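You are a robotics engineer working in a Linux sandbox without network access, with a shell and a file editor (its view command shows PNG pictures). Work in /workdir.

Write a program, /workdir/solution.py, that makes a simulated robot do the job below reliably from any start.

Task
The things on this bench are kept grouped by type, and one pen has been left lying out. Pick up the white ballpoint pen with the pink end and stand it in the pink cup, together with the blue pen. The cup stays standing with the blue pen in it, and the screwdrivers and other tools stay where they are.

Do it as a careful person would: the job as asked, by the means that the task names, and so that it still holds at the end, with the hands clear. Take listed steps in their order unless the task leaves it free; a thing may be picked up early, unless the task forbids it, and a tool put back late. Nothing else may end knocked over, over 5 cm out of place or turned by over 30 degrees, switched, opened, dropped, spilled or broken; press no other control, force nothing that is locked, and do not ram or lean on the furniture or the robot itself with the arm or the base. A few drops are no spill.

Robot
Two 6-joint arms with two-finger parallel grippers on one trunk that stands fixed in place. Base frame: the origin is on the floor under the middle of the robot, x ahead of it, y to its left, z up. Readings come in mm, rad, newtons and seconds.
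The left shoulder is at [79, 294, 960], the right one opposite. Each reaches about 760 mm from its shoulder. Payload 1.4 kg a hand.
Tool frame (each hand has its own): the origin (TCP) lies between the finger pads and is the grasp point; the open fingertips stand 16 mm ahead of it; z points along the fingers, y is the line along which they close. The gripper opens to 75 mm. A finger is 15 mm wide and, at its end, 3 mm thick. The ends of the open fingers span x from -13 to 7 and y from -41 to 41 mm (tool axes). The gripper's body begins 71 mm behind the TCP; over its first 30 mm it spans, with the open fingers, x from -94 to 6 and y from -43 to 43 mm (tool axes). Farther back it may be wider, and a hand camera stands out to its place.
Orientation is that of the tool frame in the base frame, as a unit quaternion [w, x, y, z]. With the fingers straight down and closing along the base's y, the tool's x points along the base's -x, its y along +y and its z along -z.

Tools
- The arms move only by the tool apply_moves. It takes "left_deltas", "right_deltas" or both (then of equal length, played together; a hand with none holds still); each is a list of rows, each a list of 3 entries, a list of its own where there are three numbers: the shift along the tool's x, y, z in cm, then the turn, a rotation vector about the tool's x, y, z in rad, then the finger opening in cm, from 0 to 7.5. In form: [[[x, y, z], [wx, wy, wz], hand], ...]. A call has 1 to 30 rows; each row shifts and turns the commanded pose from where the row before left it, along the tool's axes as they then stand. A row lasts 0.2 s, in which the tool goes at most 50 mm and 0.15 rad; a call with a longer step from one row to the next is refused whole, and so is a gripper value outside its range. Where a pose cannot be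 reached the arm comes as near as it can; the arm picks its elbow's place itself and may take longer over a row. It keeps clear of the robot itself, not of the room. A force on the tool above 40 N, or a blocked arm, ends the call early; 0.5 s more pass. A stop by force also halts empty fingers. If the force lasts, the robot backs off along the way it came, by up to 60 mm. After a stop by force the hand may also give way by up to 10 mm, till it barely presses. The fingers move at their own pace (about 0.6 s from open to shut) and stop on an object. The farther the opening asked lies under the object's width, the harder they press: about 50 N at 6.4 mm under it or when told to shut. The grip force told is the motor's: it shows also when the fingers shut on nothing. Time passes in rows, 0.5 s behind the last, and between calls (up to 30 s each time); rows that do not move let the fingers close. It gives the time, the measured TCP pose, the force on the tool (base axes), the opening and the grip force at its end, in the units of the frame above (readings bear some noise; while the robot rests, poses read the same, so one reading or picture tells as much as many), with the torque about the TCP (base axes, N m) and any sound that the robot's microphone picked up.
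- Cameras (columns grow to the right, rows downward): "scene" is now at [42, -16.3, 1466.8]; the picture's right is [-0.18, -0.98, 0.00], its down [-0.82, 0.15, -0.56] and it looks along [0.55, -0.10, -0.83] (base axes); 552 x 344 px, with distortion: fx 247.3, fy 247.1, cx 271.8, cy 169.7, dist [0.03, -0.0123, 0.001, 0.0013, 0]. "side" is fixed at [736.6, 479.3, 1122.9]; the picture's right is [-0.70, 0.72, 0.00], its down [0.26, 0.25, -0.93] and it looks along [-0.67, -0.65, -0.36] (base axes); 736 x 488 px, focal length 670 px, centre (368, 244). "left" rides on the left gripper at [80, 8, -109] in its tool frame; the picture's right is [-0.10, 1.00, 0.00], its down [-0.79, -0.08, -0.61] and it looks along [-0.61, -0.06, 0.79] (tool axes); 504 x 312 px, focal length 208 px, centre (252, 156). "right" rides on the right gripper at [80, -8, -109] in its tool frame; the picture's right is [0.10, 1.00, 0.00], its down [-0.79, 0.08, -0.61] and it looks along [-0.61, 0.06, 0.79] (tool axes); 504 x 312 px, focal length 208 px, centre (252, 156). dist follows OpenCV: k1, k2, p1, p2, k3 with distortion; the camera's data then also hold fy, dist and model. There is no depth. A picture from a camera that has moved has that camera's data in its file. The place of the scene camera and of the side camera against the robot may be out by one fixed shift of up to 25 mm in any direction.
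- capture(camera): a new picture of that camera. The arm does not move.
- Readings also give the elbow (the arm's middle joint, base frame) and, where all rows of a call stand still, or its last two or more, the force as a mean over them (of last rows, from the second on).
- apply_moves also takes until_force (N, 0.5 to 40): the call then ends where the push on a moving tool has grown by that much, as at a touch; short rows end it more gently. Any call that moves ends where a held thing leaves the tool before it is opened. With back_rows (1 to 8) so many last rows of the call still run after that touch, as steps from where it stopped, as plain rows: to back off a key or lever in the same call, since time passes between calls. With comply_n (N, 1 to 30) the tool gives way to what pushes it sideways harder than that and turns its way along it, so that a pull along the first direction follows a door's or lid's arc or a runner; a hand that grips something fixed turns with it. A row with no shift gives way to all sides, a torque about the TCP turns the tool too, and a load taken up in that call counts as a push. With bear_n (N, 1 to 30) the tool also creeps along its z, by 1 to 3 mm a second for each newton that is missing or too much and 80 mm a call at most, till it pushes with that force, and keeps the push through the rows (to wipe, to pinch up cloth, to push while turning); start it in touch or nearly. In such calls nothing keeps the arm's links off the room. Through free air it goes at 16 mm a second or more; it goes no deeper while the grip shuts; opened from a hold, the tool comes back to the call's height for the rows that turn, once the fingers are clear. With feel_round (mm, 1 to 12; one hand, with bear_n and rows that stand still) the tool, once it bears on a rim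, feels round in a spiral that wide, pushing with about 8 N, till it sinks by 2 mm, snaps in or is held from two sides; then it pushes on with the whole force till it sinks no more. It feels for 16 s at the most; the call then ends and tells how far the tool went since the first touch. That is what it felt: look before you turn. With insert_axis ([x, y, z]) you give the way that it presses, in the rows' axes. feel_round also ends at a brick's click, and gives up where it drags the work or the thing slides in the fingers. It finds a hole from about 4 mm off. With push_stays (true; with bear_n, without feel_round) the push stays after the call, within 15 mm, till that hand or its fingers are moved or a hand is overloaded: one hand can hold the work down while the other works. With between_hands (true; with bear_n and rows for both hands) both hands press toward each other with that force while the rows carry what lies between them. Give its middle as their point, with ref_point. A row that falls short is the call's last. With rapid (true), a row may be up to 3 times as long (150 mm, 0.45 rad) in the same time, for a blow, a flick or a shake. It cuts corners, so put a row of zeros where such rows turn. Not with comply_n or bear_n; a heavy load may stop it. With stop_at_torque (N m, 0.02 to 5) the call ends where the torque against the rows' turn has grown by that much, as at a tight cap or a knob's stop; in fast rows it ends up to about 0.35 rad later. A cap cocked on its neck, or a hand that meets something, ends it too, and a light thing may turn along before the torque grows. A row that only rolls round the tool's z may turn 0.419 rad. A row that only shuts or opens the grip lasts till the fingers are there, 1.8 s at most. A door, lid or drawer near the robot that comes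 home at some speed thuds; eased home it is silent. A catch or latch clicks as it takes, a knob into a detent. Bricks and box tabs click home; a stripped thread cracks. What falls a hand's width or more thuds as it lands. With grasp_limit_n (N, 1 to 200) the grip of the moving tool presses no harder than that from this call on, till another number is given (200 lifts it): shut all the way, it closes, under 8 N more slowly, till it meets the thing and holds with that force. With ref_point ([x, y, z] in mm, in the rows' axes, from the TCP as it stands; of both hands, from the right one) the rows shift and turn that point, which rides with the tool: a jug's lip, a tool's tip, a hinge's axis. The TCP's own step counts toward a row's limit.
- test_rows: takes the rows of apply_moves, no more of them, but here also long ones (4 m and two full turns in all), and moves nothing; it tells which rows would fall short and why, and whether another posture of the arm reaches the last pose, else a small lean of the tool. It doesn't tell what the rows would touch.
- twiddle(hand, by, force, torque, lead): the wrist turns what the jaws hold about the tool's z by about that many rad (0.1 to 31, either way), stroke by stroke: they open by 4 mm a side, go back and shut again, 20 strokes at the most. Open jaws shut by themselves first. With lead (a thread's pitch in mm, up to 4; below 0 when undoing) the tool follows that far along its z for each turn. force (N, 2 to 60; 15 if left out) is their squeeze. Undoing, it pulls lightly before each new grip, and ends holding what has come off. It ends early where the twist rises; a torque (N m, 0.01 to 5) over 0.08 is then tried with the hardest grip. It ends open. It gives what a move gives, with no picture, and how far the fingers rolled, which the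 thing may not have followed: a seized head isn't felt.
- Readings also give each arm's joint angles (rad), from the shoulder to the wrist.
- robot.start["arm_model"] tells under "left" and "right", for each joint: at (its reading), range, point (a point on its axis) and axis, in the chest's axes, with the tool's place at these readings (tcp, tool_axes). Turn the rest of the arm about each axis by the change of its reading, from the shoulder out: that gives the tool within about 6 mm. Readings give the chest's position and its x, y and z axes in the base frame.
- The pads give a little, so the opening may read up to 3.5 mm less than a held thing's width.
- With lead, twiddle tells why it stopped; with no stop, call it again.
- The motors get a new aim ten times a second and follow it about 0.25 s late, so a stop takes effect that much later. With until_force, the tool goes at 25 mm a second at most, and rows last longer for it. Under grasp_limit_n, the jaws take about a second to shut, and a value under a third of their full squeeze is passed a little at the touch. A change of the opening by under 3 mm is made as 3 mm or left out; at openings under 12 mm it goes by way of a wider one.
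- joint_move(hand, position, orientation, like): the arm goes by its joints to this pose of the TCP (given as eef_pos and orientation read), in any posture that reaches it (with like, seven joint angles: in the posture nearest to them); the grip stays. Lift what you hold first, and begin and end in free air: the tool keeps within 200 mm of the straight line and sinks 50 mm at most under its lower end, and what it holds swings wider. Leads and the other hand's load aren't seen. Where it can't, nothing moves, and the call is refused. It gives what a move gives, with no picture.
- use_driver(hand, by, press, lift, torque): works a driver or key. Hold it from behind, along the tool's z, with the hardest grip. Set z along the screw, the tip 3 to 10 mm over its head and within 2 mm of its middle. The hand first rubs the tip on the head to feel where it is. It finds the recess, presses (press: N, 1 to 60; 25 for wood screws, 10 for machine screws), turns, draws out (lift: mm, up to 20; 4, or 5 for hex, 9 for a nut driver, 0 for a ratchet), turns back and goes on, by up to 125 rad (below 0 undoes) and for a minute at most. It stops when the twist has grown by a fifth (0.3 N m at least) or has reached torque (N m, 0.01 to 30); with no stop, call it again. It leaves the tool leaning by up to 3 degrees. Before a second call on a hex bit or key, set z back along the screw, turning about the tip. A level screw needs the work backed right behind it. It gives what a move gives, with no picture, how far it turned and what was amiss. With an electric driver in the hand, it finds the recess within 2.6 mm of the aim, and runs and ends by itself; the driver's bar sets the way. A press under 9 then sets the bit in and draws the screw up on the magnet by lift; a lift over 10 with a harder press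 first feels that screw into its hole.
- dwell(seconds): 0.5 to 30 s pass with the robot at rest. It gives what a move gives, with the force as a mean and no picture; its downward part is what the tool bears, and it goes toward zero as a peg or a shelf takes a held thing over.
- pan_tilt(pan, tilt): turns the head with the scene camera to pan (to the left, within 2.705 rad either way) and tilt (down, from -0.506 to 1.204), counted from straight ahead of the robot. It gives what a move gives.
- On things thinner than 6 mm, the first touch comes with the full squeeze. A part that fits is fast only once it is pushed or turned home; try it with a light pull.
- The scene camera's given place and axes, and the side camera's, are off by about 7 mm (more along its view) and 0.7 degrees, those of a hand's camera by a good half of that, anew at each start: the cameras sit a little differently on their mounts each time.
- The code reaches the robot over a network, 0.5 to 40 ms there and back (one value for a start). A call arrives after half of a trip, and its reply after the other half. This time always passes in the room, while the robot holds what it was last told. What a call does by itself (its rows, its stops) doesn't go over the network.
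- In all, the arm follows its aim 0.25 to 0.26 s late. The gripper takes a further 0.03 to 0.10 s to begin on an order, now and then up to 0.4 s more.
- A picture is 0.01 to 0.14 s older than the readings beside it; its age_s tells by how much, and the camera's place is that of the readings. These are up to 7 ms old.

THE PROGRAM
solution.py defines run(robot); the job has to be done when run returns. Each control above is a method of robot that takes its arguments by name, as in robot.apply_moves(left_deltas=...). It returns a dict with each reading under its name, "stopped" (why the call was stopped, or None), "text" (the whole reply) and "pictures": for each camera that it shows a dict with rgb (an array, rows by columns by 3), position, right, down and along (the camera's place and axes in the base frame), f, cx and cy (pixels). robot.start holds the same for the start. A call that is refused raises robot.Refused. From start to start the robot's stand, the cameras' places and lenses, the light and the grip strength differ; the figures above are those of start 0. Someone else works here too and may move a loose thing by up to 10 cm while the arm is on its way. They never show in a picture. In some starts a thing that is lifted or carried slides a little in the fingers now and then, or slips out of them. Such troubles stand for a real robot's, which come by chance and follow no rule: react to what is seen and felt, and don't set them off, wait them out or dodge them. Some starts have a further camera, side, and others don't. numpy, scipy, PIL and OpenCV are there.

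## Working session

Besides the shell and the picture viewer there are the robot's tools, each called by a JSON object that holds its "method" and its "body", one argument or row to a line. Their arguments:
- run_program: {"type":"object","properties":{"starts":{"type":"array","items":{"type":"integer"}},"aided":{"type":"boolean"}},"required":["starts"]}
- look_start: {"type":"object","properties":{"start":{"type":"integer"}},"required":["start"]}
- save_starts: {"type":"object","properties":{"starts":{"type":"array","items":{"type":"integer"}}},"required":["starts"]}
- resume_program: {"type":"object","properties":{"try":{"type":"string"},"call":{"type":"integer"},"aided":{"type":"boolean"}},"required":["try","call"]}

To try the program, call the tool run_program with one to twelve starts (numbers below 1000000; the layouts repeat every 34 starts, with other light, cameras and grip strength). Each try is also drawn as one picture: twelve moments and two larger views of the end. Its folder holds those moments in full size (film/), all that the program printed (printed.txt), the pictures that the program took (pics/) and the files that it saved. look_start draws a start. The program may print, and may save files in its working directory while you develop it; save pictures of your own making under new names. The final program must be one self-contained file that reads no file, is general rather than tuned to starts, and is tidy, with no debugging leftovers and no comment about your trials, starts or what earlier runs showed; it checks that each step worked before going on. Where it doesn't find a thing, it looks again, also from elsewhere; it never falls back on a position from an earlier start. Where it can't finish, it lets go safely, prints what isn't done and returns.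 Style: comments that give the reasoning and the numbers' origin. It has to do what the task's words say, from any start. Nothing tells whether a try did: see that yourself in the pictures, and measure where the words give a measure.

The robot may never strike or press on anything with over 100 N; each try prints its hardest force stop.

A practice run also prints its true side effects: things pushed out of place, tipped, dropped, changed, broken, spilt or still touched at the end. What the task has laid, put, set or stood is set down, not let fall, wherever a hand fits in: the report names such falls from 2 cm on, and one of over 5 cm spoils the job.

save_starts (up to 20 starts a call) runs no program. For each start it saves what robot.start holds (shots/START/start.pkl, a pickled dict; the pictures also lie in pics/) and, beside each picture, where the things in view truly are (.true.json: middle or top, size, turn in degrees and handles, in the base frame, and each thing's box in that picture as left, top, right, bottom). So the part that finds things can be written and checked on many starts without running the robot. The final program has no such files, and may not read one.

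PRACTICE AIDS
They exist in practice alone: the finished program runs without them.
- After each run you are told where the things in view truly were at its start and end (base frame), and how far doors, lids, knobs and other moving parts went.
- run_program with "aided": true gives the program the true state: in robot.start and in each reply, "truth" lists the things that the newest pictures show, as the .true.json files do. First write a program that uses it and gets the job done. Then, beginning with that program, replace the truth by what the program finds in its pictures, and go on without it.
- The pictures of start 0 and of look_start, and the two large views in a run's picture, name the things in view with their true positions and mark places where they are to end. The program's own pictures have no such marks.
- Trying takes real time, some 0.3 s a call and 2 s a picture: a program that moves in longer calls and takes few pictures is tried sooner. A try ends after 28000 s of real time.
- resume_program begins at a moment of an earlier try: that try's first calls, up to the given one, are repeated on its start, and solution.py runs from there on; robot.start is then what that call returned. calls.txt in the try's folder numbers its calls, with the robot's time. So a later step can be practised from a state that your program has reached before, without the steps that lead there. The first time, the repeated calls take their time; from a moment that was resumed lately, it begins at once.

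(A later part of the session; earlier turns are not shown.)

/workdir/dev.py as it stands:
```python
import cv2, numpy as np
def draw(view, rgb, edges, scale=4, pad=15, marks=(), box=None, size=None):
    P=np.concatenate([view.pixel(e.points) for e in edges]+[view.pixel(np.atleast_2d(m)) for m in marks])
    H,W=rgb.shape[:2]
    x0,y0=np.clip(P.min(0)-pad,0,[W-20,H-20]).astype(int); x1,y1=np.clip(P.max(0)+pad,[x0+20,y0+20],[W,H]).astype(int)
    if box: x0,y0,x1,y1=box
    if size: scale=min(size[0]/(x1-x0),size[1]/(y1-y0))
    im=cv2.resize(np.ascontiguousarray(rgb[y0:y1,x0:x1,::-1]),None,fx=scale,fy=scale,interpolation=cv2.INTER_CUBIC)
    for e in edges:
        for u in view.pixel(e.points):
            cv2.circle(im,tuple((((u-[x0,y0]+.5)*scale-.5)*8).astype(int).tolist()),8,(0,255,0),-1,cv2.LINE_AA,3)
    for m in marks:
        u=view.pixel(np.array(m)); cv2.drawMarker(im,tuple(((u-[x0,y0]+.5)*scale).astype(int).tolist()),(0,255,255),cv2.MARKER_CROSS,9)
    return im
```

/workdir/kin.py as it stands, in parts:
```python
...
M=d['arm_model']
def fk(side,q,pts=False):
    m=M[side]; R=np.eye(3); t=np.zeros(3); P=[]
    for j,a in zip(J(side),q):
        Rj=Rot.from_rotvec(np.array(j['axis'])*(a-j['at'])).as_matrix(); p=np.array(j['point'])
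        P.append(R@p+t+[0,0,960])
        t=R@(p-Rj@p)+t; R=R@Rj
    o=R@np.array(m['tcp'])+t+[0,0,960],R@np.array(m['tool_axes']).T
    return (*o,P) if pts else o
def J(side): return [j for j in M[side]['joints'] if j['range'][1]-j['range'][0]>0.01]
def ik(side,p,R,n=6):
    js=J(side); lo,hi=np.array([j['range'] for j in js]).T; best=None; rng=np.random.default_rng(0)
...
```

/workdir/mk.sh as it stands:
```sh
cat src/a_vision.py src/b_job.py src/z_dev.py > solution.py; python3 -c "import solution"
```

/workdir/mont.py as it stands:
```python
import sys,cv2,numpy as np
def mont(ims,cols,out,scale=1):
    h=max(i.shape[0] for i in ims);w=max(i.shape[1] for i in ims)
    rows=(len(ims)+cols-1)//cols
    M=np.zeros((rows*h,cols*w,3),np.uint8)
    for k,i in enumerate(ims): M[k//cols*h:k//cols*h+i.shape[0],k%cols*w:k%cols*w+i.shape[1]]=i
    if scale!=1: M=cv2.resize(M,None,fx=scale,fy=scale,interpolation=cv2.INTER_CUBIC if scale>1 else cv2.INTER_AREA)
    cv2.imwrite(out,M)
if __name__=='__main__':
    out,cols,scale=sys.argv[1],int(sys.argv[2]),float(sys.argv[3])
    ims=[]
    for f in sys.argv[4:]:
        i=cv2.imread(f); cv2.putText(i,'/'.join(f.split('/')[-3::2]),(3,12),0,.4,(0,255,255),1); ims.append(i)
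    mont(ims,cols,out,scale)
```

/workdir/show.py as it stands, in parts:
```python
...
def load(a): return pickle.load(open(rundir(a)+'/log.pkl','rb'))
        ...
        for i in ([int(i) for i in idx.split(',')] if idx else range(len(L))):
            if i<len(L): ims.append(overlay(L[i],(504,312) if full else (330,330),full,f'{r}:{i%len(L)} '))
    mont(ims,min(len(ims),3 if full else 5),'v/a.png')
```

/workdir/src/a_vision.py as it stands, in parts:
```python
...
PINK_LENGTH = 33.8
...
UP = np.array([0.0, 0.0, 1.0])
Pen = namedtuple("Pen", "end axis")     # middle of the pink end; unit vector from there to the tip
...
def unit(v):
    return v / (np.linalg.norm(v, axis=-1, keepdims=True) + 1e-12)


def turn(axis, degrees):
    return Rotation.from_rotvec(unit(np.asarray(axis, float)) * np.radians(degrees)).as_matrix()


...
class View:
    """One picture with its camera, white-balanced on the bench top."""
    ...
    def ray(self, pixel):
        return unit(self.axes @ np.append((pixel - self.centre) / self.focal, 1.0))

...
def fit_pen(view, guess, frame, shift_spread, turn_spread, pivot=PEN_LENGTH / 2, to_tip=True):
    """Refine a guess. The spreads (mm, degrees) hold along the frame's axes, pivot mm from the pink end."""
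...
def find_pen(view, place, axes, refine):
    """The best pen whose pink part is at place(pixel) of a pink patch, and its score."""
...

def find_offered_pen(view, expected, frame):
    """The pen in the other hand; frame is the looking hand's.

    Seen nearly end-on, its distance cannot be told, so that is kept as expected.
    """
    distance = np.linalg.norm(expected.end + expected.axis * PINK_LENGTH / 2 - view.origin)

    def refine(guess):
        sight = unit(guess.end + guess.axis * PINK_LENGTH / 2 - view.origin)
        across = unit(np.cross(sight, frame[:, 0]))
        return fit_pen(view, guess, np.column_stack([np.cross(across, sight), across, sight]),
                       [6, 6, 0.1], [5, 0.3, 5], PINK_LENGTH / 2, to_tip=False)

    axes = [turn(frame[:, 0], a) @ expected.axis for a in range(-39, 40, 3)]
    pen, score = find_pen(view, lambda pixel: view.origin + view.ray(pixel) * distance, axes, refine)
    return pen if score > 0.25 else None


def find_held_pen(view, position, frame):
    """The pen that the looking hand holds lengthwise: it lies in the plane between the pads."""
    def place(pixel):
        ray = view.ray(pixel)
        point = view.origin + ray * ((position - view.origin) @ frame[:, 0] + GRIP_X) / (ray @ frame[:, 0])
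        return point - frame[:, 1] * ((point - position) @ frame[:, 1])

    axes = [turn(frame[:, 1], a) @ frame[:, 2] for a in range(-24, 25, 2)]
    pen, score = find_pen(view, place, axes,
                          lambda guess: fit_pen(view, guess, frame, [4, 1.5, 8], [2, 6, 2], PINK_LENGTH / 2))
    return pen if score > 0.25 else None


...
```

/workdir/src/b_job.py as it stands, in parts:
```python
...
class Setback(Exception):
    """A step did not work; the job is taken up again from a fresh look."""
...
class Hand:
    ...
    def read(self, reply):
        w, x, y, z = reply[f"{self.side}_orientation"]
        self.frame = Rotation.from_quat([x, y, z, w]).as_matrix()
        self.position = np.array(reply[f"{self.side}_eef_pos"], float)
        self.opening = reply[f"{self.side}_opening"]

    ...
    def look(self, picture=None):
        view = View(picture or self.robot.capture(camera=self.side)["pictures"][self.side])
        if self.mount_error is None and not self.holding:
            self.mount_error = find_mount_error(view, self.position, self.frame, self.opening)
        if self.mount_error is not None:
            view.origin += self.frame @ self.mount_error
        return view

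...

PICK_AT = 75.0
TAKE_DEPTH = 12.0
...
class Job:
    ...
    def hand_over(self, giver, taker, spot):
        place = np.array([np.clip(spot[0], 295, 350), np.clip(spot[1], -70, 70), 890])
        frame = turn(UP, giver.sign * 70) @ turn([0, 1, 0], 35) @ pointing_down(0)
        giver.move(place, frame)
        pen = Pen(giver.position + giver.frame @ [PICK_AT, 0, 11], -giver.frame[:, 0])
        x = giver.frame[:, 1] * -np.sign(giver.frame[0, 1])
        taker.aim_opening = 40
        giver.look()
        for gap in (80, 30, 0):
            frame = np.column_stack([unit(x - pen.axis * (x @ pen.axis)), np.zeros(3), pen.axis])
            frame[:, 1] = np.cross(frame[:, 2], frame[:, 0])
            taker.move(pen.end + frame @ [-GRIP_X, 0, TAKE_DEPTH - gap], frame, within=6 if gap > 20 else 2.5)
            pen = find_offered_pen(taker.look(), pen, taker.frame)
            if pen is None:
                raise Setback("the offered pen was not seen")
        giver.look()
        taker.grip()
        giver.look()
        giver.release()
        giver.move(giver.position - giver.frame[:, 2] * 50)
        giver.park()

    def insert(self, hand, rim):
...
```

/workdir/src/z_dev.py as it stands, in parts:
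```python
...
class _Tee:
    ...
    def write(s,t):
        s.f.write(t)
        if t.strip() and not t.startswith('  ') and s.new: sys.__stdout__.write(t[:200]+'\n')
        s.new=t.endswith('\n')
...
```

```bash
cd /workdir && python3 - <<'E'
s=open('kin.py').read()
s=s.replace("""def J(side): return [j for j in M[side]['joints'] if j['range'][1]-j['range'][0]>0.01]""","""def J(side):
    m=M[side]; return [dict(at=m['at'][i],range=m['range'][i],point=m['point'][i],axis=m['axis'][i]) for i in (0,1,3,4,5,6)]""")
open('kin.py','w').write(s)
E
cat > t9.py <<'E'
from kin import *
import sys; sys.path.insert(0,'src')
from a_vision import turn,UP
PD=np.diag([-1.,1,-1])
for side in('left','right'):
  for cup in((360,100),(410,50),(410,150)):
    print(side,cup)
    for tilt in (90,75):
      out=[]
      for yaw in range(-120,121,30):
        R=turn(UP,yaw)@turn([0,1,0],-tilt)@PD
        e=[]
        for z in(880,950):
            q,err=ik(side,np.array([*cup,z]),R,3); e.append(err)
        w=fk(side,q,True)[2][3]
        out.append(f"{yaw}:{'ok'+str(np.round(w[:2]).astype(int).tolist()) if max(e)<3 else int(max(e))}")
      print('  ',tilt,R[:,0].round(1),*out)
E
python3 t9.py
```

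```text
left (360, 100)
   90 [ 0. -0. -1.] -120:60 -90:ok[286, 274] -60:19 -30:27 0:14 30:6 60:78 90:152 120:224
   75 [ 0.1 -0.2 -1. ] -120:30 -90:ok[321, 256] -60:ok[219, 250] -30:ok[173, 217] 0:ok[170, 154] 30:ok[226, 33] 60:49 90:124 120:196
left (410, 50)
   90 [ 0. -0. -1.] -120:46 -90:ok[338, 233] -60:8 -30:14 0:3 30:ok[227, 30] 60:76 90:159 120:238
   75 [ 0.1 -0.2 -1. ] -120:22 -90:ok[359, 214] -60:ok[271, 207] -30:ok[225, 169] 0:ok[218, 103] 30:ok[270, -8] 60:53 90:133 120:211
left (410, 150)
   90 [ 0. -0. -1.] -120:83 -90:7 -60:10 -30:23 0:18 30:ok[217, 122] 60:49 90:125 120:201
   75 [ 0.1 -0.2 -1. ] -120:55 -90:ok[409, 299] -60:ok[269, 284] -30:ok[213, 248] 0:ok[205, 192] 30:ok[245, 111] 60:20 90:98 120:174
right (360, 100)
   90 [ 0. -0. -1.] -120:296 -90:216 -60:129 -30:37 0:ok[170, 30] 30:ok[183, -50] 60:ok[229, -101] 90:ok[302, -112] 120:ok[382, -85]
   75 [ 0.1 -0.2 -1. ] -120:269 -90:191 -60:110 -30:23 0:ok[190, 45] 30:ok[198, -37] 60:ok[240, -84] 90:ok[308, -93] 120:ok[413, -45]
right (410, 50)
   90 [ 0. -0. -1.] -120:274 -90:192 -60:104 -30:13 0:ok[209, -16] 30:ok[221, -92] 60:ok[268, -139] 90:ok[345, -151] 120:13
   75 [ 0.1 -0.2 -1. ] -120:247 -90:168 -60:86 -30:ok[286, 135] 0:ok[228, -7] 30:ok[236, -80] 60:ok[280, -124] 90:ok[354, -132] 120:ok[495, -74]
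right (410, 150)
   90 [ 0. -0. -1.] -120:310 -90:227 -60:130 -30:31 0:ok[216, 81] 30:ok[230, 2] 60:ok[278, -50] 90:ok[353, -63] 120:ok[433, -37]
   75 [ 0.1 -0.2 -1. ] -120:284 -90:204 -60:122 -30:35 0:ok[236, 94] 30:ok[245, 14] 60:ok[289, -33] 90:ok[358, -44] 120:ok[460, 2]
```

```bash
cd /workdir && ls runs/003_start2 runs/004_start2 runs/005_start2 && head -c 2500 runs/003_start2/printed.txt; echo; echo ----; head -c 2000 runs/004_start2/printed.txt; echo ---; head -c 1000 runs/005_start2/printed.txt
```

```text
runs/003_start2:
calls.txt
film
film.png
pics
printed.txt
solution.py

runs/004_start2:
calls.txt
film
film.png
log.pkl
pics
printed.txt
solution.py

runs/005_start2:
calls.txt
film
film.png
pics
printed.txt
solution.py
['stopped', 'text', 'time', 'left_eef_pos', 'left_orientation', 'left_ft_force', 'left_wrist_torque', 'left_opening', 'left_gripper_force', 'left_joint angles', 'left_elbow', 'right_eef_pos', 'right_orientation', 'right_ft_force', 'right_wrist_torque', 'right_opening', 'right_gripper_force', 'right_joint angles', 'right_elbow', 'chest position', 'chest axes', 'head pan, tilt', 'truth', 'pictures', 'arm_model']
zero t 0.8 cmd [ 309.7 -121.7  955.8] err [0.1 0.1 0. ] rot [0. 0. 0.] F [0.3, -0.2, -0.8] op 75.0 None [] [0.541, 0.271, 0.0, 1.614, 1.251, 1.562, 0.538]
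zero t 1.5 cmd [ 309.7 -121.7  955.8] err [0.1 0.  0. ] rot [0. 0. 0.] F [-0.3, 0.1, -0.7] op 75.0 None [] [0.541, 0.271, 0.0, 1.614, 1.251, 1.562, 0.538]
zero t 2.2 cmd [ 309.7 -121.7  955.8] err [0.1 0.  0. ] rot [0. 0. 0.] F [0.6, -0.7, 0.7] op 75.0 None [] [0.541, 0.271, 0.0, 1.614, 1.251, 1.562, 0.538]
time: 2.2
left_eef_pos: [295.7, 155.0, 977.6]
left_orientation: [0.0, 0.0, 1.0, -0.003]
left_ft_force: [-0.1, -0.3, 0.6]
left_mean force: [0.15, 0.03, -0.05]
left_wrist_torque: [0.02, 0.02, -0.05]
left_opening: 75.0
left_gripper_force: 0.1
left_joint angles: [0.475, 0.161, 0.0, 1.662, 1.318, 1.566, 0.476]
left_elbow: [115.0, 271.0, 1221.0]
right_eef_pos: [309.8, -121.7, 955.8]
right_orientation: [0.0, -0.002, 1.0, 0.005]
right_ft_force: [0.6, -0.7, 0.7]
right_mean force: [-0.19, -0.13, -0.24]
right_wrist_torque: [0.01, -0.04, 0.02]
right_opening: 75.0
right_gripper_force: 0.1
right_joint angles: [0.541, 0.271, 0.0, 1.614, 1.251, 1.562, 0.538]
right_elbow: [137.9, -253.0, 1214.0]
right joints allow a turn about the tool's z of: [1.571, -2.793]
chest position: [0.2, 0.2, 959.9]
chest axes: [[1.0, 0.0, 0.0], [0.0, 1.0, 0.0], [0.0, 0.0, 1.0]]
head pan, tilt: [-0.084, 1.133]
go t 3.5 cmd [300. -57. 950.] err [-0.9 -0.7  1. ] rot [ 0.57 -0.11  0.34] F [-5.1, -5.8, -2.1] op 75.0 None [] [0.705, 0.384, 0.0, 1.48, 1.269, 1.564, 0.7]
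Traceback (most recent call last):
  File "solution.py", line 31, in run
    go([300,-57,950],D)
    ~~^^^^^^^^^^^^^^^^^
  File "solution.py", line 29, in go
    c=robot.capture(camera='right'); show('cap',c); log.append(c)
                                     ~~~~^^^^^^^^^
  File "solution.py", line 20, in show
    q,Q=pose(r,h)
        ~~~~^^^^^
  File "solutio
----
['stopped', 'text', 'time', 'left_eef_pos', 'left_orientation', 'left_ft_force', 'left_wrist_torque', 'left_opening', 'left_gripper_force', 'left_joint angles', 'left_elbow', 'right_eef_pos', 'right_orientation', 'right_ft_force', 'right_wrist_torque', 'right_opening', 'right_gripper_force', 'right_joint angles', 'right_elbow', 'chest position', 'chest axes', 'head pan, tilt', 'truth', 'pictures', 'arm_model']
zero t 0.8 cmd [ 309.7 -121.7  955.8] err [0.1 0.1 0. ] rot [0. 0. 0.] F [0.3, -0.2, -0.8] op 75.0 None [] [0.541, 0.271, 0.0, 1.614, 1.251, 1.562, 0.538]
zero t 1.5 cmd [ 309.7 -121.7  955.8] err [0.1 0.  0. ] rot [0. 0. 0.] F [-0.3, 0.1, -0.7] op 75.0 None [] [0.541, 0.271, 0.0, 1.614, 1.251, 1.562, 0.538]
zero t 2.2 cmd [ 309.7 -121.7  955.8] err [0.1 0.  0. ] rot [0. 0. 0.] F [0.6, -0.7, 0.7] op 75.0 None [] [0.541, 0.271, 0.0, 1.614, 1.251, 1.562, 0.538]
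go t 3.5 cmd [300. -57. 950.] err [-0.9 -0.7  1. ] rot [ 0.57 -0.11  0.34] F [-5.1, -5.8, -2.1] op 75.0 None [] [0.705, 0.384, 0.0, 1.48, 1.269, 1.564, 0.7]
['stopped', 'text', 'taken', 'truth', 'pictures'] taken
go t 4.4 cmd [300. -57. 900.] err [1.4 1.2 4. ] rot [ 0.8  -0.34 -0.11] F [0.9, 0.8, 2.0] op 75.0 None [] [0.705, 0.417, 0.0, 1.621, 1.091, 1.564, 0.707]
['stopped', 'text', 'taken', 'truth', 'pictures'] taken
go t 5.4 cmd [300. -57. 850.] err [1.5 1.4 4.4] rot [ 0.8  -0.34 -0.23] F [0.7, 0.8, 1.0] op 75.0 None [] [0.705, 0.475, 0.0, 1.744, 0.909, 1.564, 0.709]
['stopped', 'text', 'taken', 'truth', 'pictures'] taken
go t 6.2 cmd [300. -55. 850.] err [ 0.4 -0.2  3.4] rot [ 0.69 -0.23 -0.11] F [-1.2, -1.5, 0.2] op 75.0 None [] [0.709, 0.478, 0.0, 1.744, 0.909, 1.564, 0.71]
go t 6.9 cmd [300. -53. 850.] err [-0.6 -2.4  1.1] rot [ 0.34  0.11 -0.11] F [-2.4, -1.8, 0.1] op 75.0 None [] [0.709, 0.485, 0.0, 1.744, 0.909, 1.564, 0.71]
go t 7.7 cmd [300. -51. 850.] err [-0.3 -1.9  1.5] rot [ 0.46  0.   -0.11] F [-3.1, -3.4, -0.7] op 75.0 None [] [0.714, 0.489, 0.0, 1.735, 0.913, 1.564, 0.716]
go t 8.4 cmd ---
go left [ 300  230 1000] [301.9 229.  996.9] [0.243, 0.091, 0.0, 1.665, 1.393, 1.569, 0.244] None ["left joints allow a turn about the tool's z of: [2.443, -1.92]"]
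go right [290 -57 900] [290.5 -56.  903.5] [0.724, 0.387, 0.0, 1.667, 1.075, 1.564, 0.719] None ["right joints allow a turn about the tool's z of: [1.222, -2.967]"]
tilt 0 {'stopped': None, 'text': 'every row is in reach', 'every row is in reach': ''}
tilt 15 {'stopped': None, 'text': "right hand would fall short: row 6 (row 6: the arm would meet the robot's body; short by 4.0 mm and 0.0 rad; no clear posture reaches the last pose from here; it does with the tool turned by [-0.175, 0.192, -0.052] rad about the base axes)", 'right hand would fall short': "row 6 (row 6: the arm would meet the robot's body; short by 4.0 mm and 0.0 rad; no clear posture reaches the last pose from here; it does with the tool turned by [-0.175, 0.192, -0.052] rad about the base axes)"}
tilt 30 {'stopped': None, 'text': "right hand would fall shor
```

View /workdir/start0/pics/000_side.png

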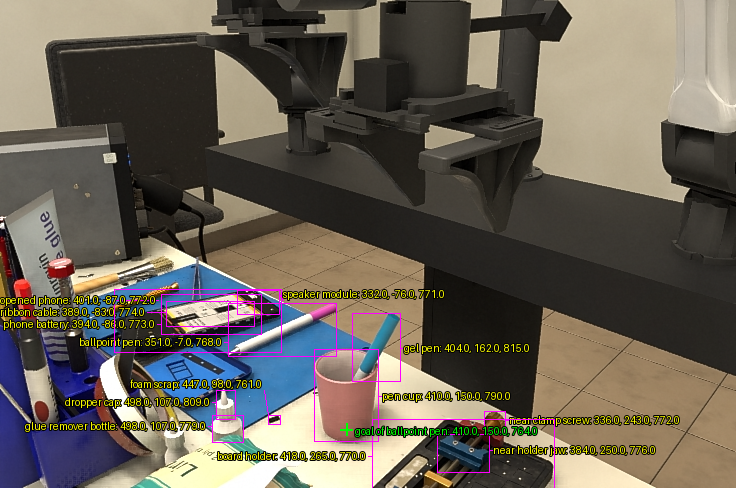

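View /workdir/shots/2/pics/000_scene.png

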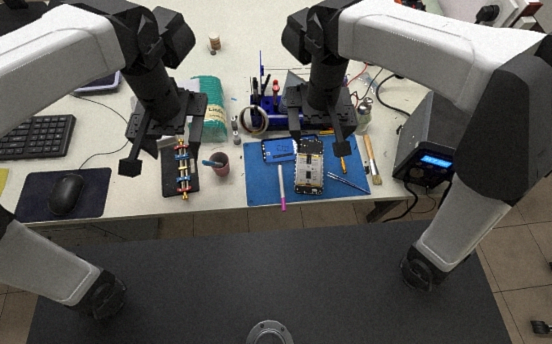

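```bash
cd /workdir && cat runs/005_start2/solution.py | tail -32; cut -c1-230 runs/005_start2/printed.txt | tail -32
```

```text
def rows(p0,R0,p1,R1,op,step=25,turn=.1):
    rv=Rot.from_matrix(R0.T@R1).as_rotvec()
    n=int(min(30,max(1,np.ceil(np.linalg.norm(p1-p0)/step),np.ceil(np.linalg.norm(rv)/turn))))
    out=[];R=R0
    for i in range(n):
        out.append([list(R.T@(p1-p0)/n/10),list(rv/n),op/10]); R=R@Rot.from_rotvec(rv/n).as_matrix()
    return out
D=np.diag([-1.,1,-1])
Ry=lambda a:Rot.from_euler('y',a,degrees=True).as_matrix()
Rz=lambda a:Rot.from_euler('z',a,degrees=True).as_matrix()
def run(robot):
    r=robot.start
    def test(h,p,R,tag,op=35):
        t=robot.test_rows(**{h+'_deltas':rows(*pose(r,h),np.array(p,float),R,op)}); print(tag,{k:v for k,v in t.items() if k not in('truth','pictures')})
    def go(h,p,R,op):
        nonlocal r
        r=robot.apply_moves(**{h+'_deltas':rows(*pose(r,h),np.array(p,float),R,op)})
        print('go',h,np.round(p),pose(r,h)[0],r[h+'_joint angles'],r['stopped'],[l for l in r['text'].split('\n') if not l.startswith((h+'_','left_','right_','chest','head','time'))])
    go('left',[300,230,1000],D,35)
    go('right',[290,-57,900],D,35)
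    for th in(0,15,30): test('right',[270,-57,779],Ry(-th)@D,f'tilt {th}')
    test('right',[300,-57,800],Rz(-120)@D,'yaw-120')
    RA=Rz(-65)@Ry(45)@D
    pA=np.array([320,-40,865.])
    go('right',pA,RA,11)
    up=RA[:,0]
    # B: z along -up, camera to the robot's side
    zB=-up; xB=RA[:,1]*np.sign(-RA[0,1]); RB=np.c_[xB,np.cross(zB,xB),zB]
    go('left',pA+up*170,RB,40); robot.capture(camera='left')
    go('left',pA+up*110,RB,40); robot.capture(camera='left')
    for d in(70,60,50,40,30): test('left',pA+up*d,RB,f'hand {d}',40)
    go('left',pA+up*60,RB,40); robot.capture(camera='left'); robot.capture(camera='right'); robot.capture(camera='side')
go left [ 300  230 1000] [301.9 229.  996.9] [0.243, 0.091, 0.0, 1.665, 1.393, 1.569, 0.244] None ["left joints allow a turn about the tool's z of: [2.443, -1.92]"]
go right [290 -57 900] [290.5 -56.  903.5] [0.724, 0.387, 0.0, 1.667, 1.075, 1.564, 0.719] None ["right joints allow a turn about the tool's z of: [1.222, -2.967]"]
tilt 0 {'stopped': None, 'text': 'every row is in reach', 'every row is in reach': ''}
tilt 15 {'stopped': None, 'text': "right hand would fall short: row 6 (row 6: the arm would meet the robot's body; short by 4.0 mm and 0.0 rad; no clear posture reaches the last pose from here; it does with the tool turned by [-0.
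tilt 30 {'stopped': None, 'text': "right hand would fall short: row 5, 6 (row 5: the arm would meet the robot's body; short by 4.0 mm and 0.017 rad; no clear posture reaches the last pose from here; it does with the tool turned by
yaw-120 {'stopped': None, 'text': 'right hand would fall short: row 15, 16, 17, 18, 19, 20, 21, 22 (row 15: joint 6 at its end (1 is at the shoulder); short by 3.0 mm and 0.052 rad; no clear posture reaches the last pose from here
go right [320. -40. 865.] [330.9 -32.9 872.2] [0.382, 0.517, 0.0, 1.948, 0.651, 0.806, 1.484] None ["right joints allow a turn about the tool's z of: [0.524, -3.665]", 'the right forearm leant on something, up to 10 N']
go left [269.  69. 985.] [268.5  70.5 988.3] [0.485, -0.349, 0.0, 2.335, 0.482, 1.131, 1.068] None ["left joints allow a turn about the tool's z of: [3.316, -0.873]", 'the right forearm leant on something, up to 5 N']
go left [287.  30. 943.] [286.3  30.2 946.6] [0.585, -0.15, 0.0, 2.379, 0.195, 1.189, 1.161] None ["left joints allow a turn about the tool's z of: [3.316, -0.873]"]
hand 70 {'stopped': None, 'text': 'every row is in reach', 'every row is in reach': ''}
hand 60 {'stopped': None, 'text': 'every row is in reach', 'every row is in reach': ''}
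hand 50 {'stopped': None, 'text': 'every row is in reach', 'every row is in reach': ''}
hand 40 {'stopped': None, 'text': 'every row is in reach', 'every row is in reach': ''}
hand 30 {'stopped': None, 'text': 'every row is in reach', 'every row is in reach': ''}
go left [302.  -2. 907.] [298.    1.5 901.7] [0.648, 0.058, 0.0, 2.375, -0.002, 1.229, 1.215] None ["left joints allow a turn about the tool's z of: [3.491, -0.698]"]
```

```bash
cd /workdir && grep CAP runs/006_start2/trace.txt | cut -c1-70; python3 - <<'E'
from show import *
L=load('6')
mont([np.ascontiguousarray(c['pic']['rgb'][:,:,::-1]) for c in L[3:]],3,'v/a.png')
E
```

```text
grep: runs/006_start2/trace.txt: No such file or directory
```

View /workdir/v/a.png

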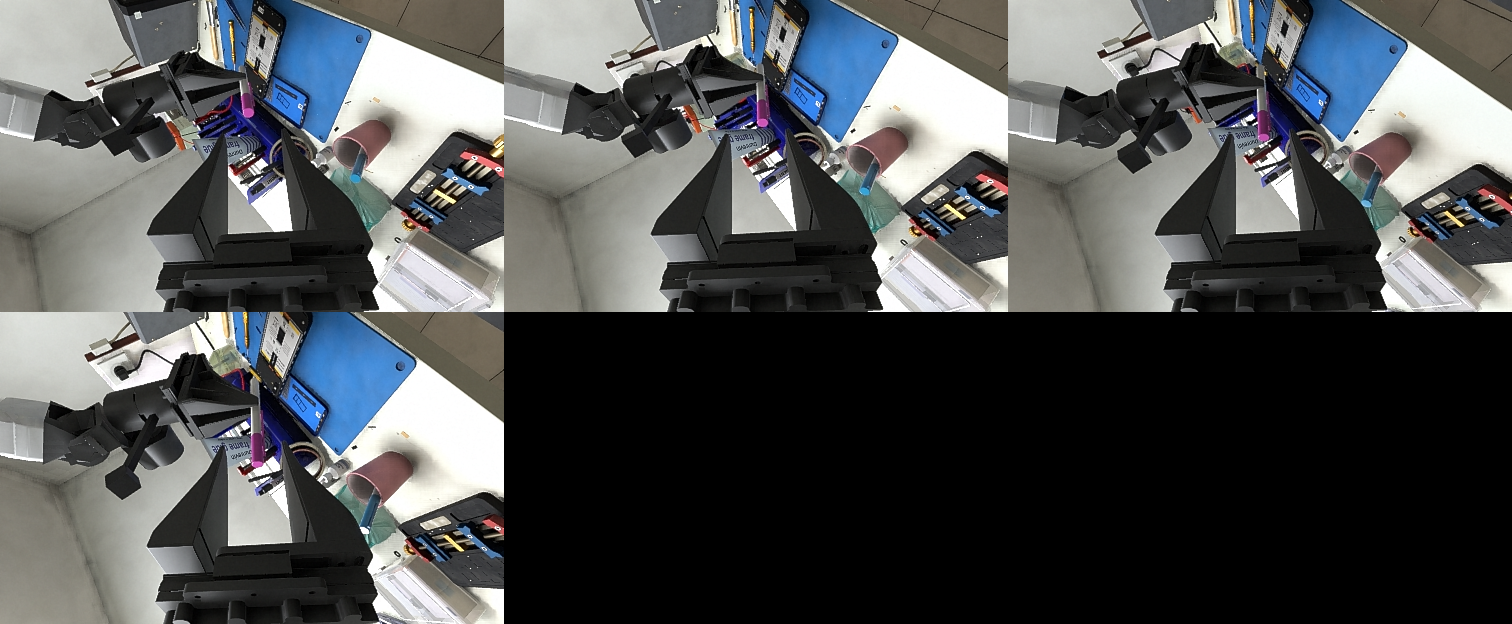

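```bash
cd /workdir && python3 - <<'E'
s=open('src/a_vision.py').read()
a=s.index('def find_offered_pen'); b=s.index('def find_held_pen')
s=s[:a]+'''def find_offered_pen(view, expected, frame):
    """The pen in the other hand; frame is the looking hand's.

    Seen nearly end-on, its distance cannot be told, so the end is put as far off as expected.
    """
    distance = np.linalg.norm(expected.end + expected.axis * PINK_LENGTH / 2 - view.origin)

    def refine(guess):
        sight = unit(guess.end + guess.axis * PINK_LENGTH / 2 - view.origin)
        across = unit(np.cross(sight, frame[:, 0]))
        return fit_pen(view, guess, np.column_stack([np.cross(across, sight), across, sight]),
                       [6, 6, 20], [5, 5, 5], PINK_LENGTH / 2, to_tip=False)

    axes = [turn(frame[:, 0], a) @ expected.axis for a in range(-39, 40, 3)]
    pen, score = find_pen(view, lambda pixel: view.origin + view.ray(pixel) * distance, axes, refine)
    if score < 0.15:
        return None
    end = view.origin + unit(pen.end - view.origin) * np.linalg.norm(expected.end - view.origin)
    # The picture fixes the plane through the pen and the camera; the axis is turned about x into it.
    normal = np.cross(pen.end - view.origin, pen.axis)
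    return Pen(end, min(axes, key=lambda axis: abs(axis @ normal)))


'''+s[b:]
open('src/a_vision.py','w').write(s)
s=open('src/b_job.py').read()
s=s.replace('PICK_AT = 75.0','PICK_AT = 68.0')
s=s.replace('''        for gap in (80, 30, 0):''','''        for gap in (80, 30, 0, -12):''')
s=s.replace('''                raise Setback("the offered pen was not seen")
        giver.look()
''','''                raise Setback("the offered pen was not seen")
            giver.look()
''')
open('src/b_job.py','w').write(s)
E
sh mk.sh; python3 - <<'E'
from show import *
for r,idx in(('6',(3,4,5,6)),('7s2',(4,5)),('7s9',(4,5))):
    L=load(r)
    for i in idx:
        c=L[i]; v=View(c['pic']); f=[f for f in c['finds'] if f[0]=='find_offered_pen']
        if not f: continue
        name,o,origin,a=f[0]; v.origin=origin
        p=find_offered_pen(v,Pen(*a[0]),a[1]); print(r,i,p and (p.end.round(1),p.axis.round(2)))
E
```

```text
6 3 (array([287.1,  21.1, 930.8]), array([ 0.31, -0.82, -0.48]))
6 4 (array([254.3,  43.1, 947.2]), array([ 0.38, -0.77, -0.51]))
6 5 (array([233.3,  46. , 951. ]), array([ 0.45, -0.74, -0.5 ]))
6 6 (array([231.9,  39. , 945.1]), array([ 0.51, -0.72, -0.48]))
7s2 4 (array([290.3,  20.8, 931.5]), array([ 0.3 , -0.8 , -0.53]))
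7s2 5 (array([290.3,  19.8, 932.2]), array([ 0.3 , -0.79, -0.54]))
7s9 4 (array([283.3, -15.7, 936.1]), array([ 0.28, -0.74, -0.61]))
7s9 5 (array([284.3, -11.9, 934.3]), array([ 0.3 , -0.76, -0.57]))
```

{"method": "run_program", "body": {
  "starts": [2,3,4],
  "aided": true
}}

```text
start 2: the program ran to its end; ended at 31 s after 34 calls; force stops 0; side effects: white pen is still touched; picture: runs/008_start2/film.png
truly, at the start (base frame, mm): ballpoint pen middle [301.0, -57.0, 768.0], turned -90.0 degrees; cup top [360.0, 100.0, 764.0], turned -90.0 degrees; gel pen middle [354.0, 113.0, 815.0], turned -96.0 degrees; ribbon cable middle [339.0, -133.0, 774.0], turned -99.0 degrees; phone battery middle [344.0, -136.0, 773.0], turned -99.0 degrees; speaker module middle [282.0, -126.0, 771.0], turned -99.0 degrees; opened phone middle [351.0, -137.0, 772.0], turned -99.0 degrees; repair mat middle [351.0, -124.0, 761.0], turned -88.0 degrees; board cover middle [406.0, -146.0, 779.0], turned -99.0 degrees; pen cup middle [360.0, 100.0, 790.0], turned -90.0 degrees; near clamp screw middle [286.0, 193.0, 772.0], turned to -0.0 degrees (shut -3240.0, open 3240.0); near holder jaw middle [334.0, 200.0, 776.0], slid to 0.0 (shut -18.0, open 18.0); glue tube middle [503.0, -105.0, 867.0], turned -90.0 degrees; phone back cover middle [412.0, -94.0, 767.0], turned -87.0 degrees; cross screwdriver middle [503.0, -168.0, 849.0], turned -90.0 degrees; precision screwdriver middle [376.0, -231.0, 768.0], turned -90.0 degrees
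truly, at the end (base frame, mm): ballpoint pen middle [299.0, -40.0, 882.0], turned -102.0 degrees; cup top [360.0, 100.0, 764.0], turned -90.0 degrees; speaker module middle [282.0, -126.0, 771.0], turned -99.0 degrees; ribbon cable middle [339.0, -134.0, 774.0], turned -99.0 degrees; phone battery middle [344.0, -136.0, 773.0], turned -99.0 degrees; opened phone middle [351.0, -137.0, 772.0], turned -99.0 degrees; repair mat middle [351.0, -124.0, 761.0], turned -88.0 degrees; gel pen middle [354.0, 113.0, 815.0], turned -96.0 degrees; sim tray middle [415.0, -71.0, 765.0], turned -104.0 degrees; tape scrap middle [319.0, 77.0, 760.0], turned -90.0 degrees; phone back cover middle [412.0, -94.0, 767.0], turned -87.0 degrees; pen cup middle [360.0, 100.0, 790.0], turned -90.0 degrees; board cover middle [406.0, -146.0, 779.0], turned -99.0 degrees; foam scrap middle [397.0, 48.0, 761.0], turned -90.0 degrees; dropper cap middle [448.0, 57.0, 809.0], turned -90.0 degrees; pry tool middle [498.0, -3.0, 820.0], turned -84.0 degrees
truly, parts that move: near clamp screw turns from -3240 (shut) to 3240 (open) degrees: -0 at the start, -0 to -0 on the way, -0 at the end; near holder jaw slides from -18 (shut) to 18 (open) mm: 0 at the start, 0 to 0 on the way, 0 at the end; leg of the blue tweezers turns from 0 (shut) to 4 (open) degrees: -0 at the start, -0 to -0 on the way, -0 at the end
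Setback: the offered pen was not seen

start 3: the program ran to its end; ended at 32 s after 36 calls; force stops 0; side effects: white pen is still touched; picture: runs/008_start3/film.png
truly, at the start (base frame, mm): ballpoint pen middle [351.0, -7.0, 768.0], turned -90.0 degrees; cup top [410.0, 150.0, 764.0], turned -90.0 degrees; gel pen middle [404.0, 162.0, 815.0], turned -96.0 degrees; speaker module middle [332.0, -76.0, 771.0], turned -99.0 degrees; pen cup middle [410.0, 150.0, 790.0], turned -90.0 degrees; ribbon cable middle [389.0, -83.0, 774.0], turned -99.0 degrees; phone battery middle [394.0, -86.0, 773.0], turned -99.0 degrees; near clamp screw middle [336.0, 243.0, 772.0], turned to -0.0 degrees (shut -3240.0, open 3240.0); near holder jaw middle [384.0, 250.0, 776.0], slid to 0.0 (shut -18.0, open 18.0); opened phone middle [401.0, -87.0, 772.0], turned -99.0 degrees; repair mat middle [401.0, -74.0, 761.0], turned -88.0 degrees; leg of the blue tweezers middle [336.0, -192.0, 768.0], turned to -0.0 degrees (shut 0.0, open 4.0); tweezers middle [344.0, -187.0, 768.0], turned -123.0 degrees; board holder middle [418.0, 265.0, 770.0], turned -83.0 degrees; board cover middle [456.0, -96.0, 779.0], turned -99.0 degrees; far holder jaw middle [453.0, 258.0, 776.0], slid to 0.0 (shut -18.0, open 18.0)
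truly, at the end (base frame, mm): ballpoint pen middle [345.0, 15.0, 872.0], turned -148.0 degrees; cup top [410.0, 150.0, 764.0], turned -90.0 degrees; speaker module middle [332.0, -76.0, 771.0], turned -99.0 degrees; ribbon cable middle [389.0, -84.0, 774.0], turned -99.0 degrees; phone battery middle [394.0, -86.0, 773.0], turned -99.0 degrees; repair mat middle [401.0, -74.0, 761.0], turned -88.0 degrees; opened phone middle [401.0, -87.0, 772.0], turned -99.0 degrees; gel pen middle [404.0, 162.0, 815.0], turned -96.0 degrees; tape scrap middle [369.0, 127.0, 760.0], turned -90.0 degrees; sim tray middle [465.0, -21.0, 765.0], turned -104.0 degrees; pen cup middle [410.0, 150.0, 790.0], turned -90.0 degrees; phone back cover middle [462.0, -44.0, 767.0], turned -87.0 degrees; foam scrap middle [447.0, 98.0, 761.0], turned -90.0 degrees; board cover middle [456.0, -96.0, 779.0], turned -99.0 degrees; dropper cap middle [498.0, 107.0, 809.0], turned -90.0 degrees; pry tool middle [548.0, 47.0, 820.0], turned -84.0 degrees
truly, parts that move: near clamp screw turns from -3240 (shut) to 3240 (open) degrees: -0 at the start, -0 to -0 on the way, -0 at the end; near holder jaw slides from -18 (shut) to 18 (open) mm: 0 at the start, 0 to 0 on the way, 0 at the end; leg of the blue tweezers turns from 0 (shut) to 4 (open) degrees: -0 at the start, -0 to -0 on the way, -0 at the end; far holder jaw slides from -18 (shut) to 18 (open) mm: 0 at the start, 0 to 0 on the way, 0 at the end; temperature down key slides from 0 (shut) to 2 (open) mm: -0 at the start, -0 to -0 on the way, -0 at the end
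Setback: the offered pen was not seen

start 4: the program ran to its end; ended at 42 s after 45 calls; force stops 0; side effects: white pen is still touched; picture: runs/008_start4/film.png
truly, at the start (base frame, mm): ballpoint pen middle [351.0, -107.0, 768.0], turned -90.0 degrees; cup top [410.0, 50.0, 764.0], turned -90.0 degrees; gel pen middle [404.0, 62.0, 815.0], turned -96.0 degrees; ribbon cable middle [389.0, -183.0, 774.0], turned -99.0 degrees; speaker module middle [332.0, -176.0, 771.0], turned -99.0 degrees; phone battery middle [394.0, -186.0, 773.0], turned -99.0 degrees; near clamp screw middle [336.0, 143.0, 772.0], turned to -0.0 degrees (shut -3240.0, open 3240.0); opened phone middle [401.0, -187.0, 772.0], turned -99.0 degrees; near holder jaw middle [384.0, 150.0, 776.0], slid to 0.0 (shut -18.0, open 18.0); pen cup middle [410.0, 50.0, 790.0], turned -90.0 degrees; repair mat middle [401.0, -174.0, 761.0], turned -88.0 degrees; board cover middle [456.0, -196.0, 779.0], turned -99.0 degrees; leg of the blue tweezers middle [336.0, -292.0, 768.0], turned to -0.0 degrees (shut 0.0, open 4.0); precision screwdriver middle [426.0, -281.0, 768.0], turned -90.0 degrees; tweezers middle [344.0, -287.0, 768.0], turned -123.0 degrees; board holder middle [418.0, 165.0, 770.0], turned -83.0 degrees
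truly, at the end (base frame, mm): ballpoint pen middle [379.0, 40.0, 966.0], turned -158.0 degrees; cup top [410.0, 50.0, 764.0], turned -90.0 degrees; gel pen middle [404.0, 62.0, 815.0], turned -96.0 degrees; temperature down key middle [343.0, -423.0, 868.0], slid to -0.0 (shut 0.0, open 2.0); pen cup middle [410.0, 50.0, 790.0], turned -90.0 degrees; temperature up key middle [333.0, -445.0, 868.0], slid to -0.0 (shut 0.0, open 2.0); leg of the blue tweezers middle [336.0, -292.0, 768.0], turned to -0.0 degrees (shut 0.0, open 4.0); dropper cap middle [498.0, 7.0, 809.0], turned -90.0 degrees; tweezers middle [344.0, -287.0, 768.0], turned -123.0 degrees; air flow dial middle [333.0, -432.0, 834.0], turned to 120.0 degrees (shut 0.0, open 240.0); speaker module middle [332.0, -176.0, 771.0], turned -99.0 degrees; warm preset key middle [320.0, -474.0, 868.0], slid to -0.0 (shut 0.0, open 2.0); near holder jaw middle [384.0, 150.0, 776.0], slid to 0.0 (shut -18.0, open 18.0); ribbon cable middle [389.0, -183.0, 774.0], turned -99.0 degrees; pry tool middle [548.0, -53.0, 820.0], turned -84.0 degrees; phone battery middle [394.0, -186.0, 773.0], turned -99.0 degrees
truly, parts that move: near clamp screw turns from -3240 (shut) to 3240 (open) degrees: -0 at the start, -0 to -0 on the way, -0 at the end; near holder jaw slides from -18 (shut) to 18 (open) mm: 0 at the start, 0 to 0 on the way, 0 at the end; leg of the blue tweezers turns from 0 (shut) to 4 (open) degrees: -0 at the start, -0 to -0 on the way, -0 at the end; air flow dial turns from 0 (shut) to 240 (open) degrees: 120 at the start, 120 to 120 on the way, 120 at the end; temperature down key slides from 0 (shut) to 2 (open) mm: -0 at the start, -0 to -0 on the way, -0 at the end; temperature up key slides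 from 0 (shut) to 2 (open) mm: -0 at the start, -0 to -0 on the way, -0 at the end; warm preset key slides from 0 (shut) to 2 (open) mm: -0 at the start, -0 to -0 on the way, -0 at the end
Traceback (most recent call last):
```

```bash
cd /workdir && tail -n 22 runs/008_start4/trace.txt | cut -c1-200; cat > raw.py <<'E'
from show import *
ims=[]; sc=float(sys.argv[1]); cols=int(sys.argv[2])
for a in sys.argv[3:]:
    r,_,idx=a.partition(':'); L=load(r)
    for i in ([int(i) for i in idx.split(',')] if idx else range(len(L))):
        if i<len(L):
            im=cv2.resize(np.ascontiguousarray(L[i]['pic']['rgb'][:,:,::-1]),None,fx=sc,fy=sc,interpolation=cv2.INTER_AREA)
            cv2.putText(im,f"{r}:{i%len(L)}",(3,14),0,.5,(0,255,255),1); ims.append(im)
mont(ims,cols,'v/a.png')
E
python3 - <<'E'
from show import *
ims=[]
for r in('8s2','8s3','8s4'):
    L=load(r)
    for i in range(4,12):
        ims.append(np.ascontiguousarray(L[i]['pic']['rgb'][:220,150:350,::-1]) if i<len(L) else np.zeros((220,200,3),np.uint8))
mont(ims,8,'v/a.png')
E
```

```text
  #42 t39.3 r n12 [292.0, -259.1, 1003.6] F[5.4, 1.5, 2.4] op35.9 
  #43 CAP13 left PEN=[351.0, -64.0, 882.0]/-149.0/60 CUP=[410.0, 50.0, 790.0]/-90.0/0 GEL=[404.0, 62.0, 815.0]/-96.0/27
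   > find_held_pen end [333.7, -17.5, 919.4] axis [0.184, -0.862, -0.473] score 0.45 inhand [-2.2, -0.6, -15.7] tip [16.9, -0.8, 123.0] tipw [359.4, -138.1, 853.3]
  #44 t42.3 l n10 [374.1, 35.5, 1011.8] F[-6.4, 6.3, -5.6] op9.0  left hand out of reach, approached as far as the arm can: row 10 (row 10: joint 4 at its end (1 is at the shoulder); short by 4.0 mm a
  #45 CAP14 left PEN=[379.0, 40.0, 966.0]/-158.0/4 CUP=[410.0, 50.0, 790.0]/-90.0/0 GEL=[404.0, 62.0, 815.0]/-96.0/27
   > find_cup [411.85, 39.9, 821.09]
   > find_blue_pen None
Traceback (most recent call last):
  File "solution.py", line 602, in run
    try: _run(_Spy(robot))
         ~~~~^^^^^^^^^^^^^
  File "solution.py", line 550, in run
    Job(robot).attempt()
    ~~~~~~~~~~~~~~~~~~^^
  File "solution.py", line 545, in attempt
    self.insert(taker, rim)
    ~~~~~~~~~~~^^^^^^^^^^^^
  File "solution.py", line 520, in insert
    side = np.cross(UP, lean)
ValueError: At least one array has zero dimension
```

View /workdir/v/a.png

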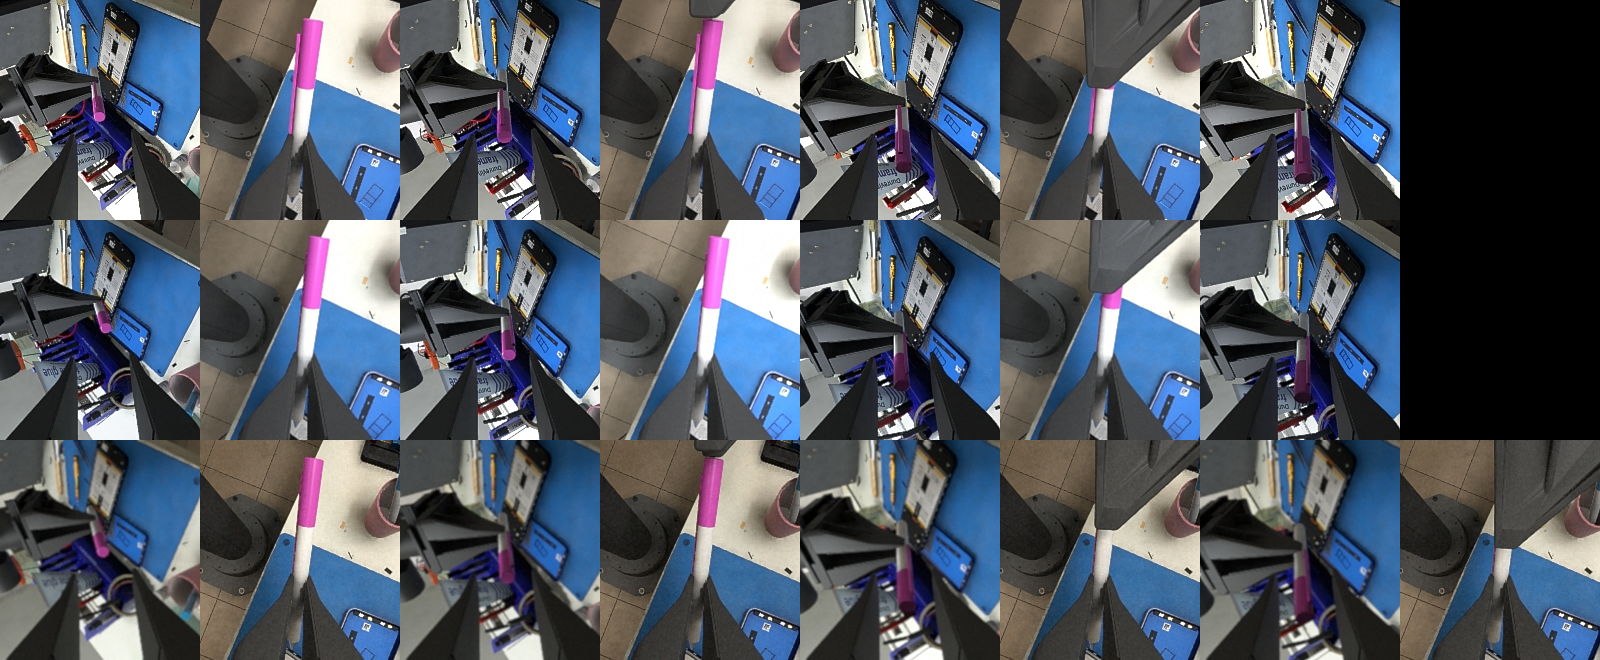

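```bash
cd /workdir && cat > t10.py <<'E'
from kin import *
import sys; sys.path.insert(0,'src')
from a_vision import turn,UP
PD=np.diag([-1.,1,-1])
print('j4 deg (limit 88) for TCP at distance r from the left base axis (60,300), yaw = radial')
for z in(880,920,950,970,1000,1030):
    out=[]
    for r in(250,300,350,400,430,460,500,550):
        q,err=ik('left',np.array([60+r,300,z]),PD,2); out.append(f"{r}:{np.degrees(q[3]):.0f}/{err:.0f}")
    print(z,*out)
for cup in((360,100),(410,50),(410,150)):
    print(cup,np.hypot(cup[0]-60,cup[1]-300).round(),np.degrees(np.arctan2(cup[1]-300,cup[0]-60)).round(),np.hypot(cup[0]-60,cup[1]+300).round())
E
python3 t10.py; python3 show.py -f 8s4:12,13,14
```

```text
j4 deg (limit 88) for TCP at distance r from the left base axis (60,300), yaw = radial
880 250:53/0 300:56/0 350:60/0 400:68/0 430:74/0 460:85/0 500:88/21 550:82/53
920 250:62/0 300:64/0 350:69/0 400:76/0 430:84/0 460:88/10 500:88/31 550:84/61
950 250:69/0 300:71/0 350:75/0 400:83/0 430:88/6 460:88/20 500:88/40 550:86/69
970 250:73/0 300:75/0 350:80/0 400:88/1 430:88/14 460:88/27 500:88/47 550:87/75
1000 250:80/0 300:82/0 350:87/0 400:88/15 430:88/26 460:88/39 500:88/57 550:88/84
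1030 250:87/0 300:88/4 350:88/15 400:88/29 430:88/40 460:88/51 500:88/69 550:88/94
(360, 100) 361.0 -34.0 500.0
(410, 50) 430.0 -36.0 495.0
(410, 150) 381.0 -23.0 570.0
```

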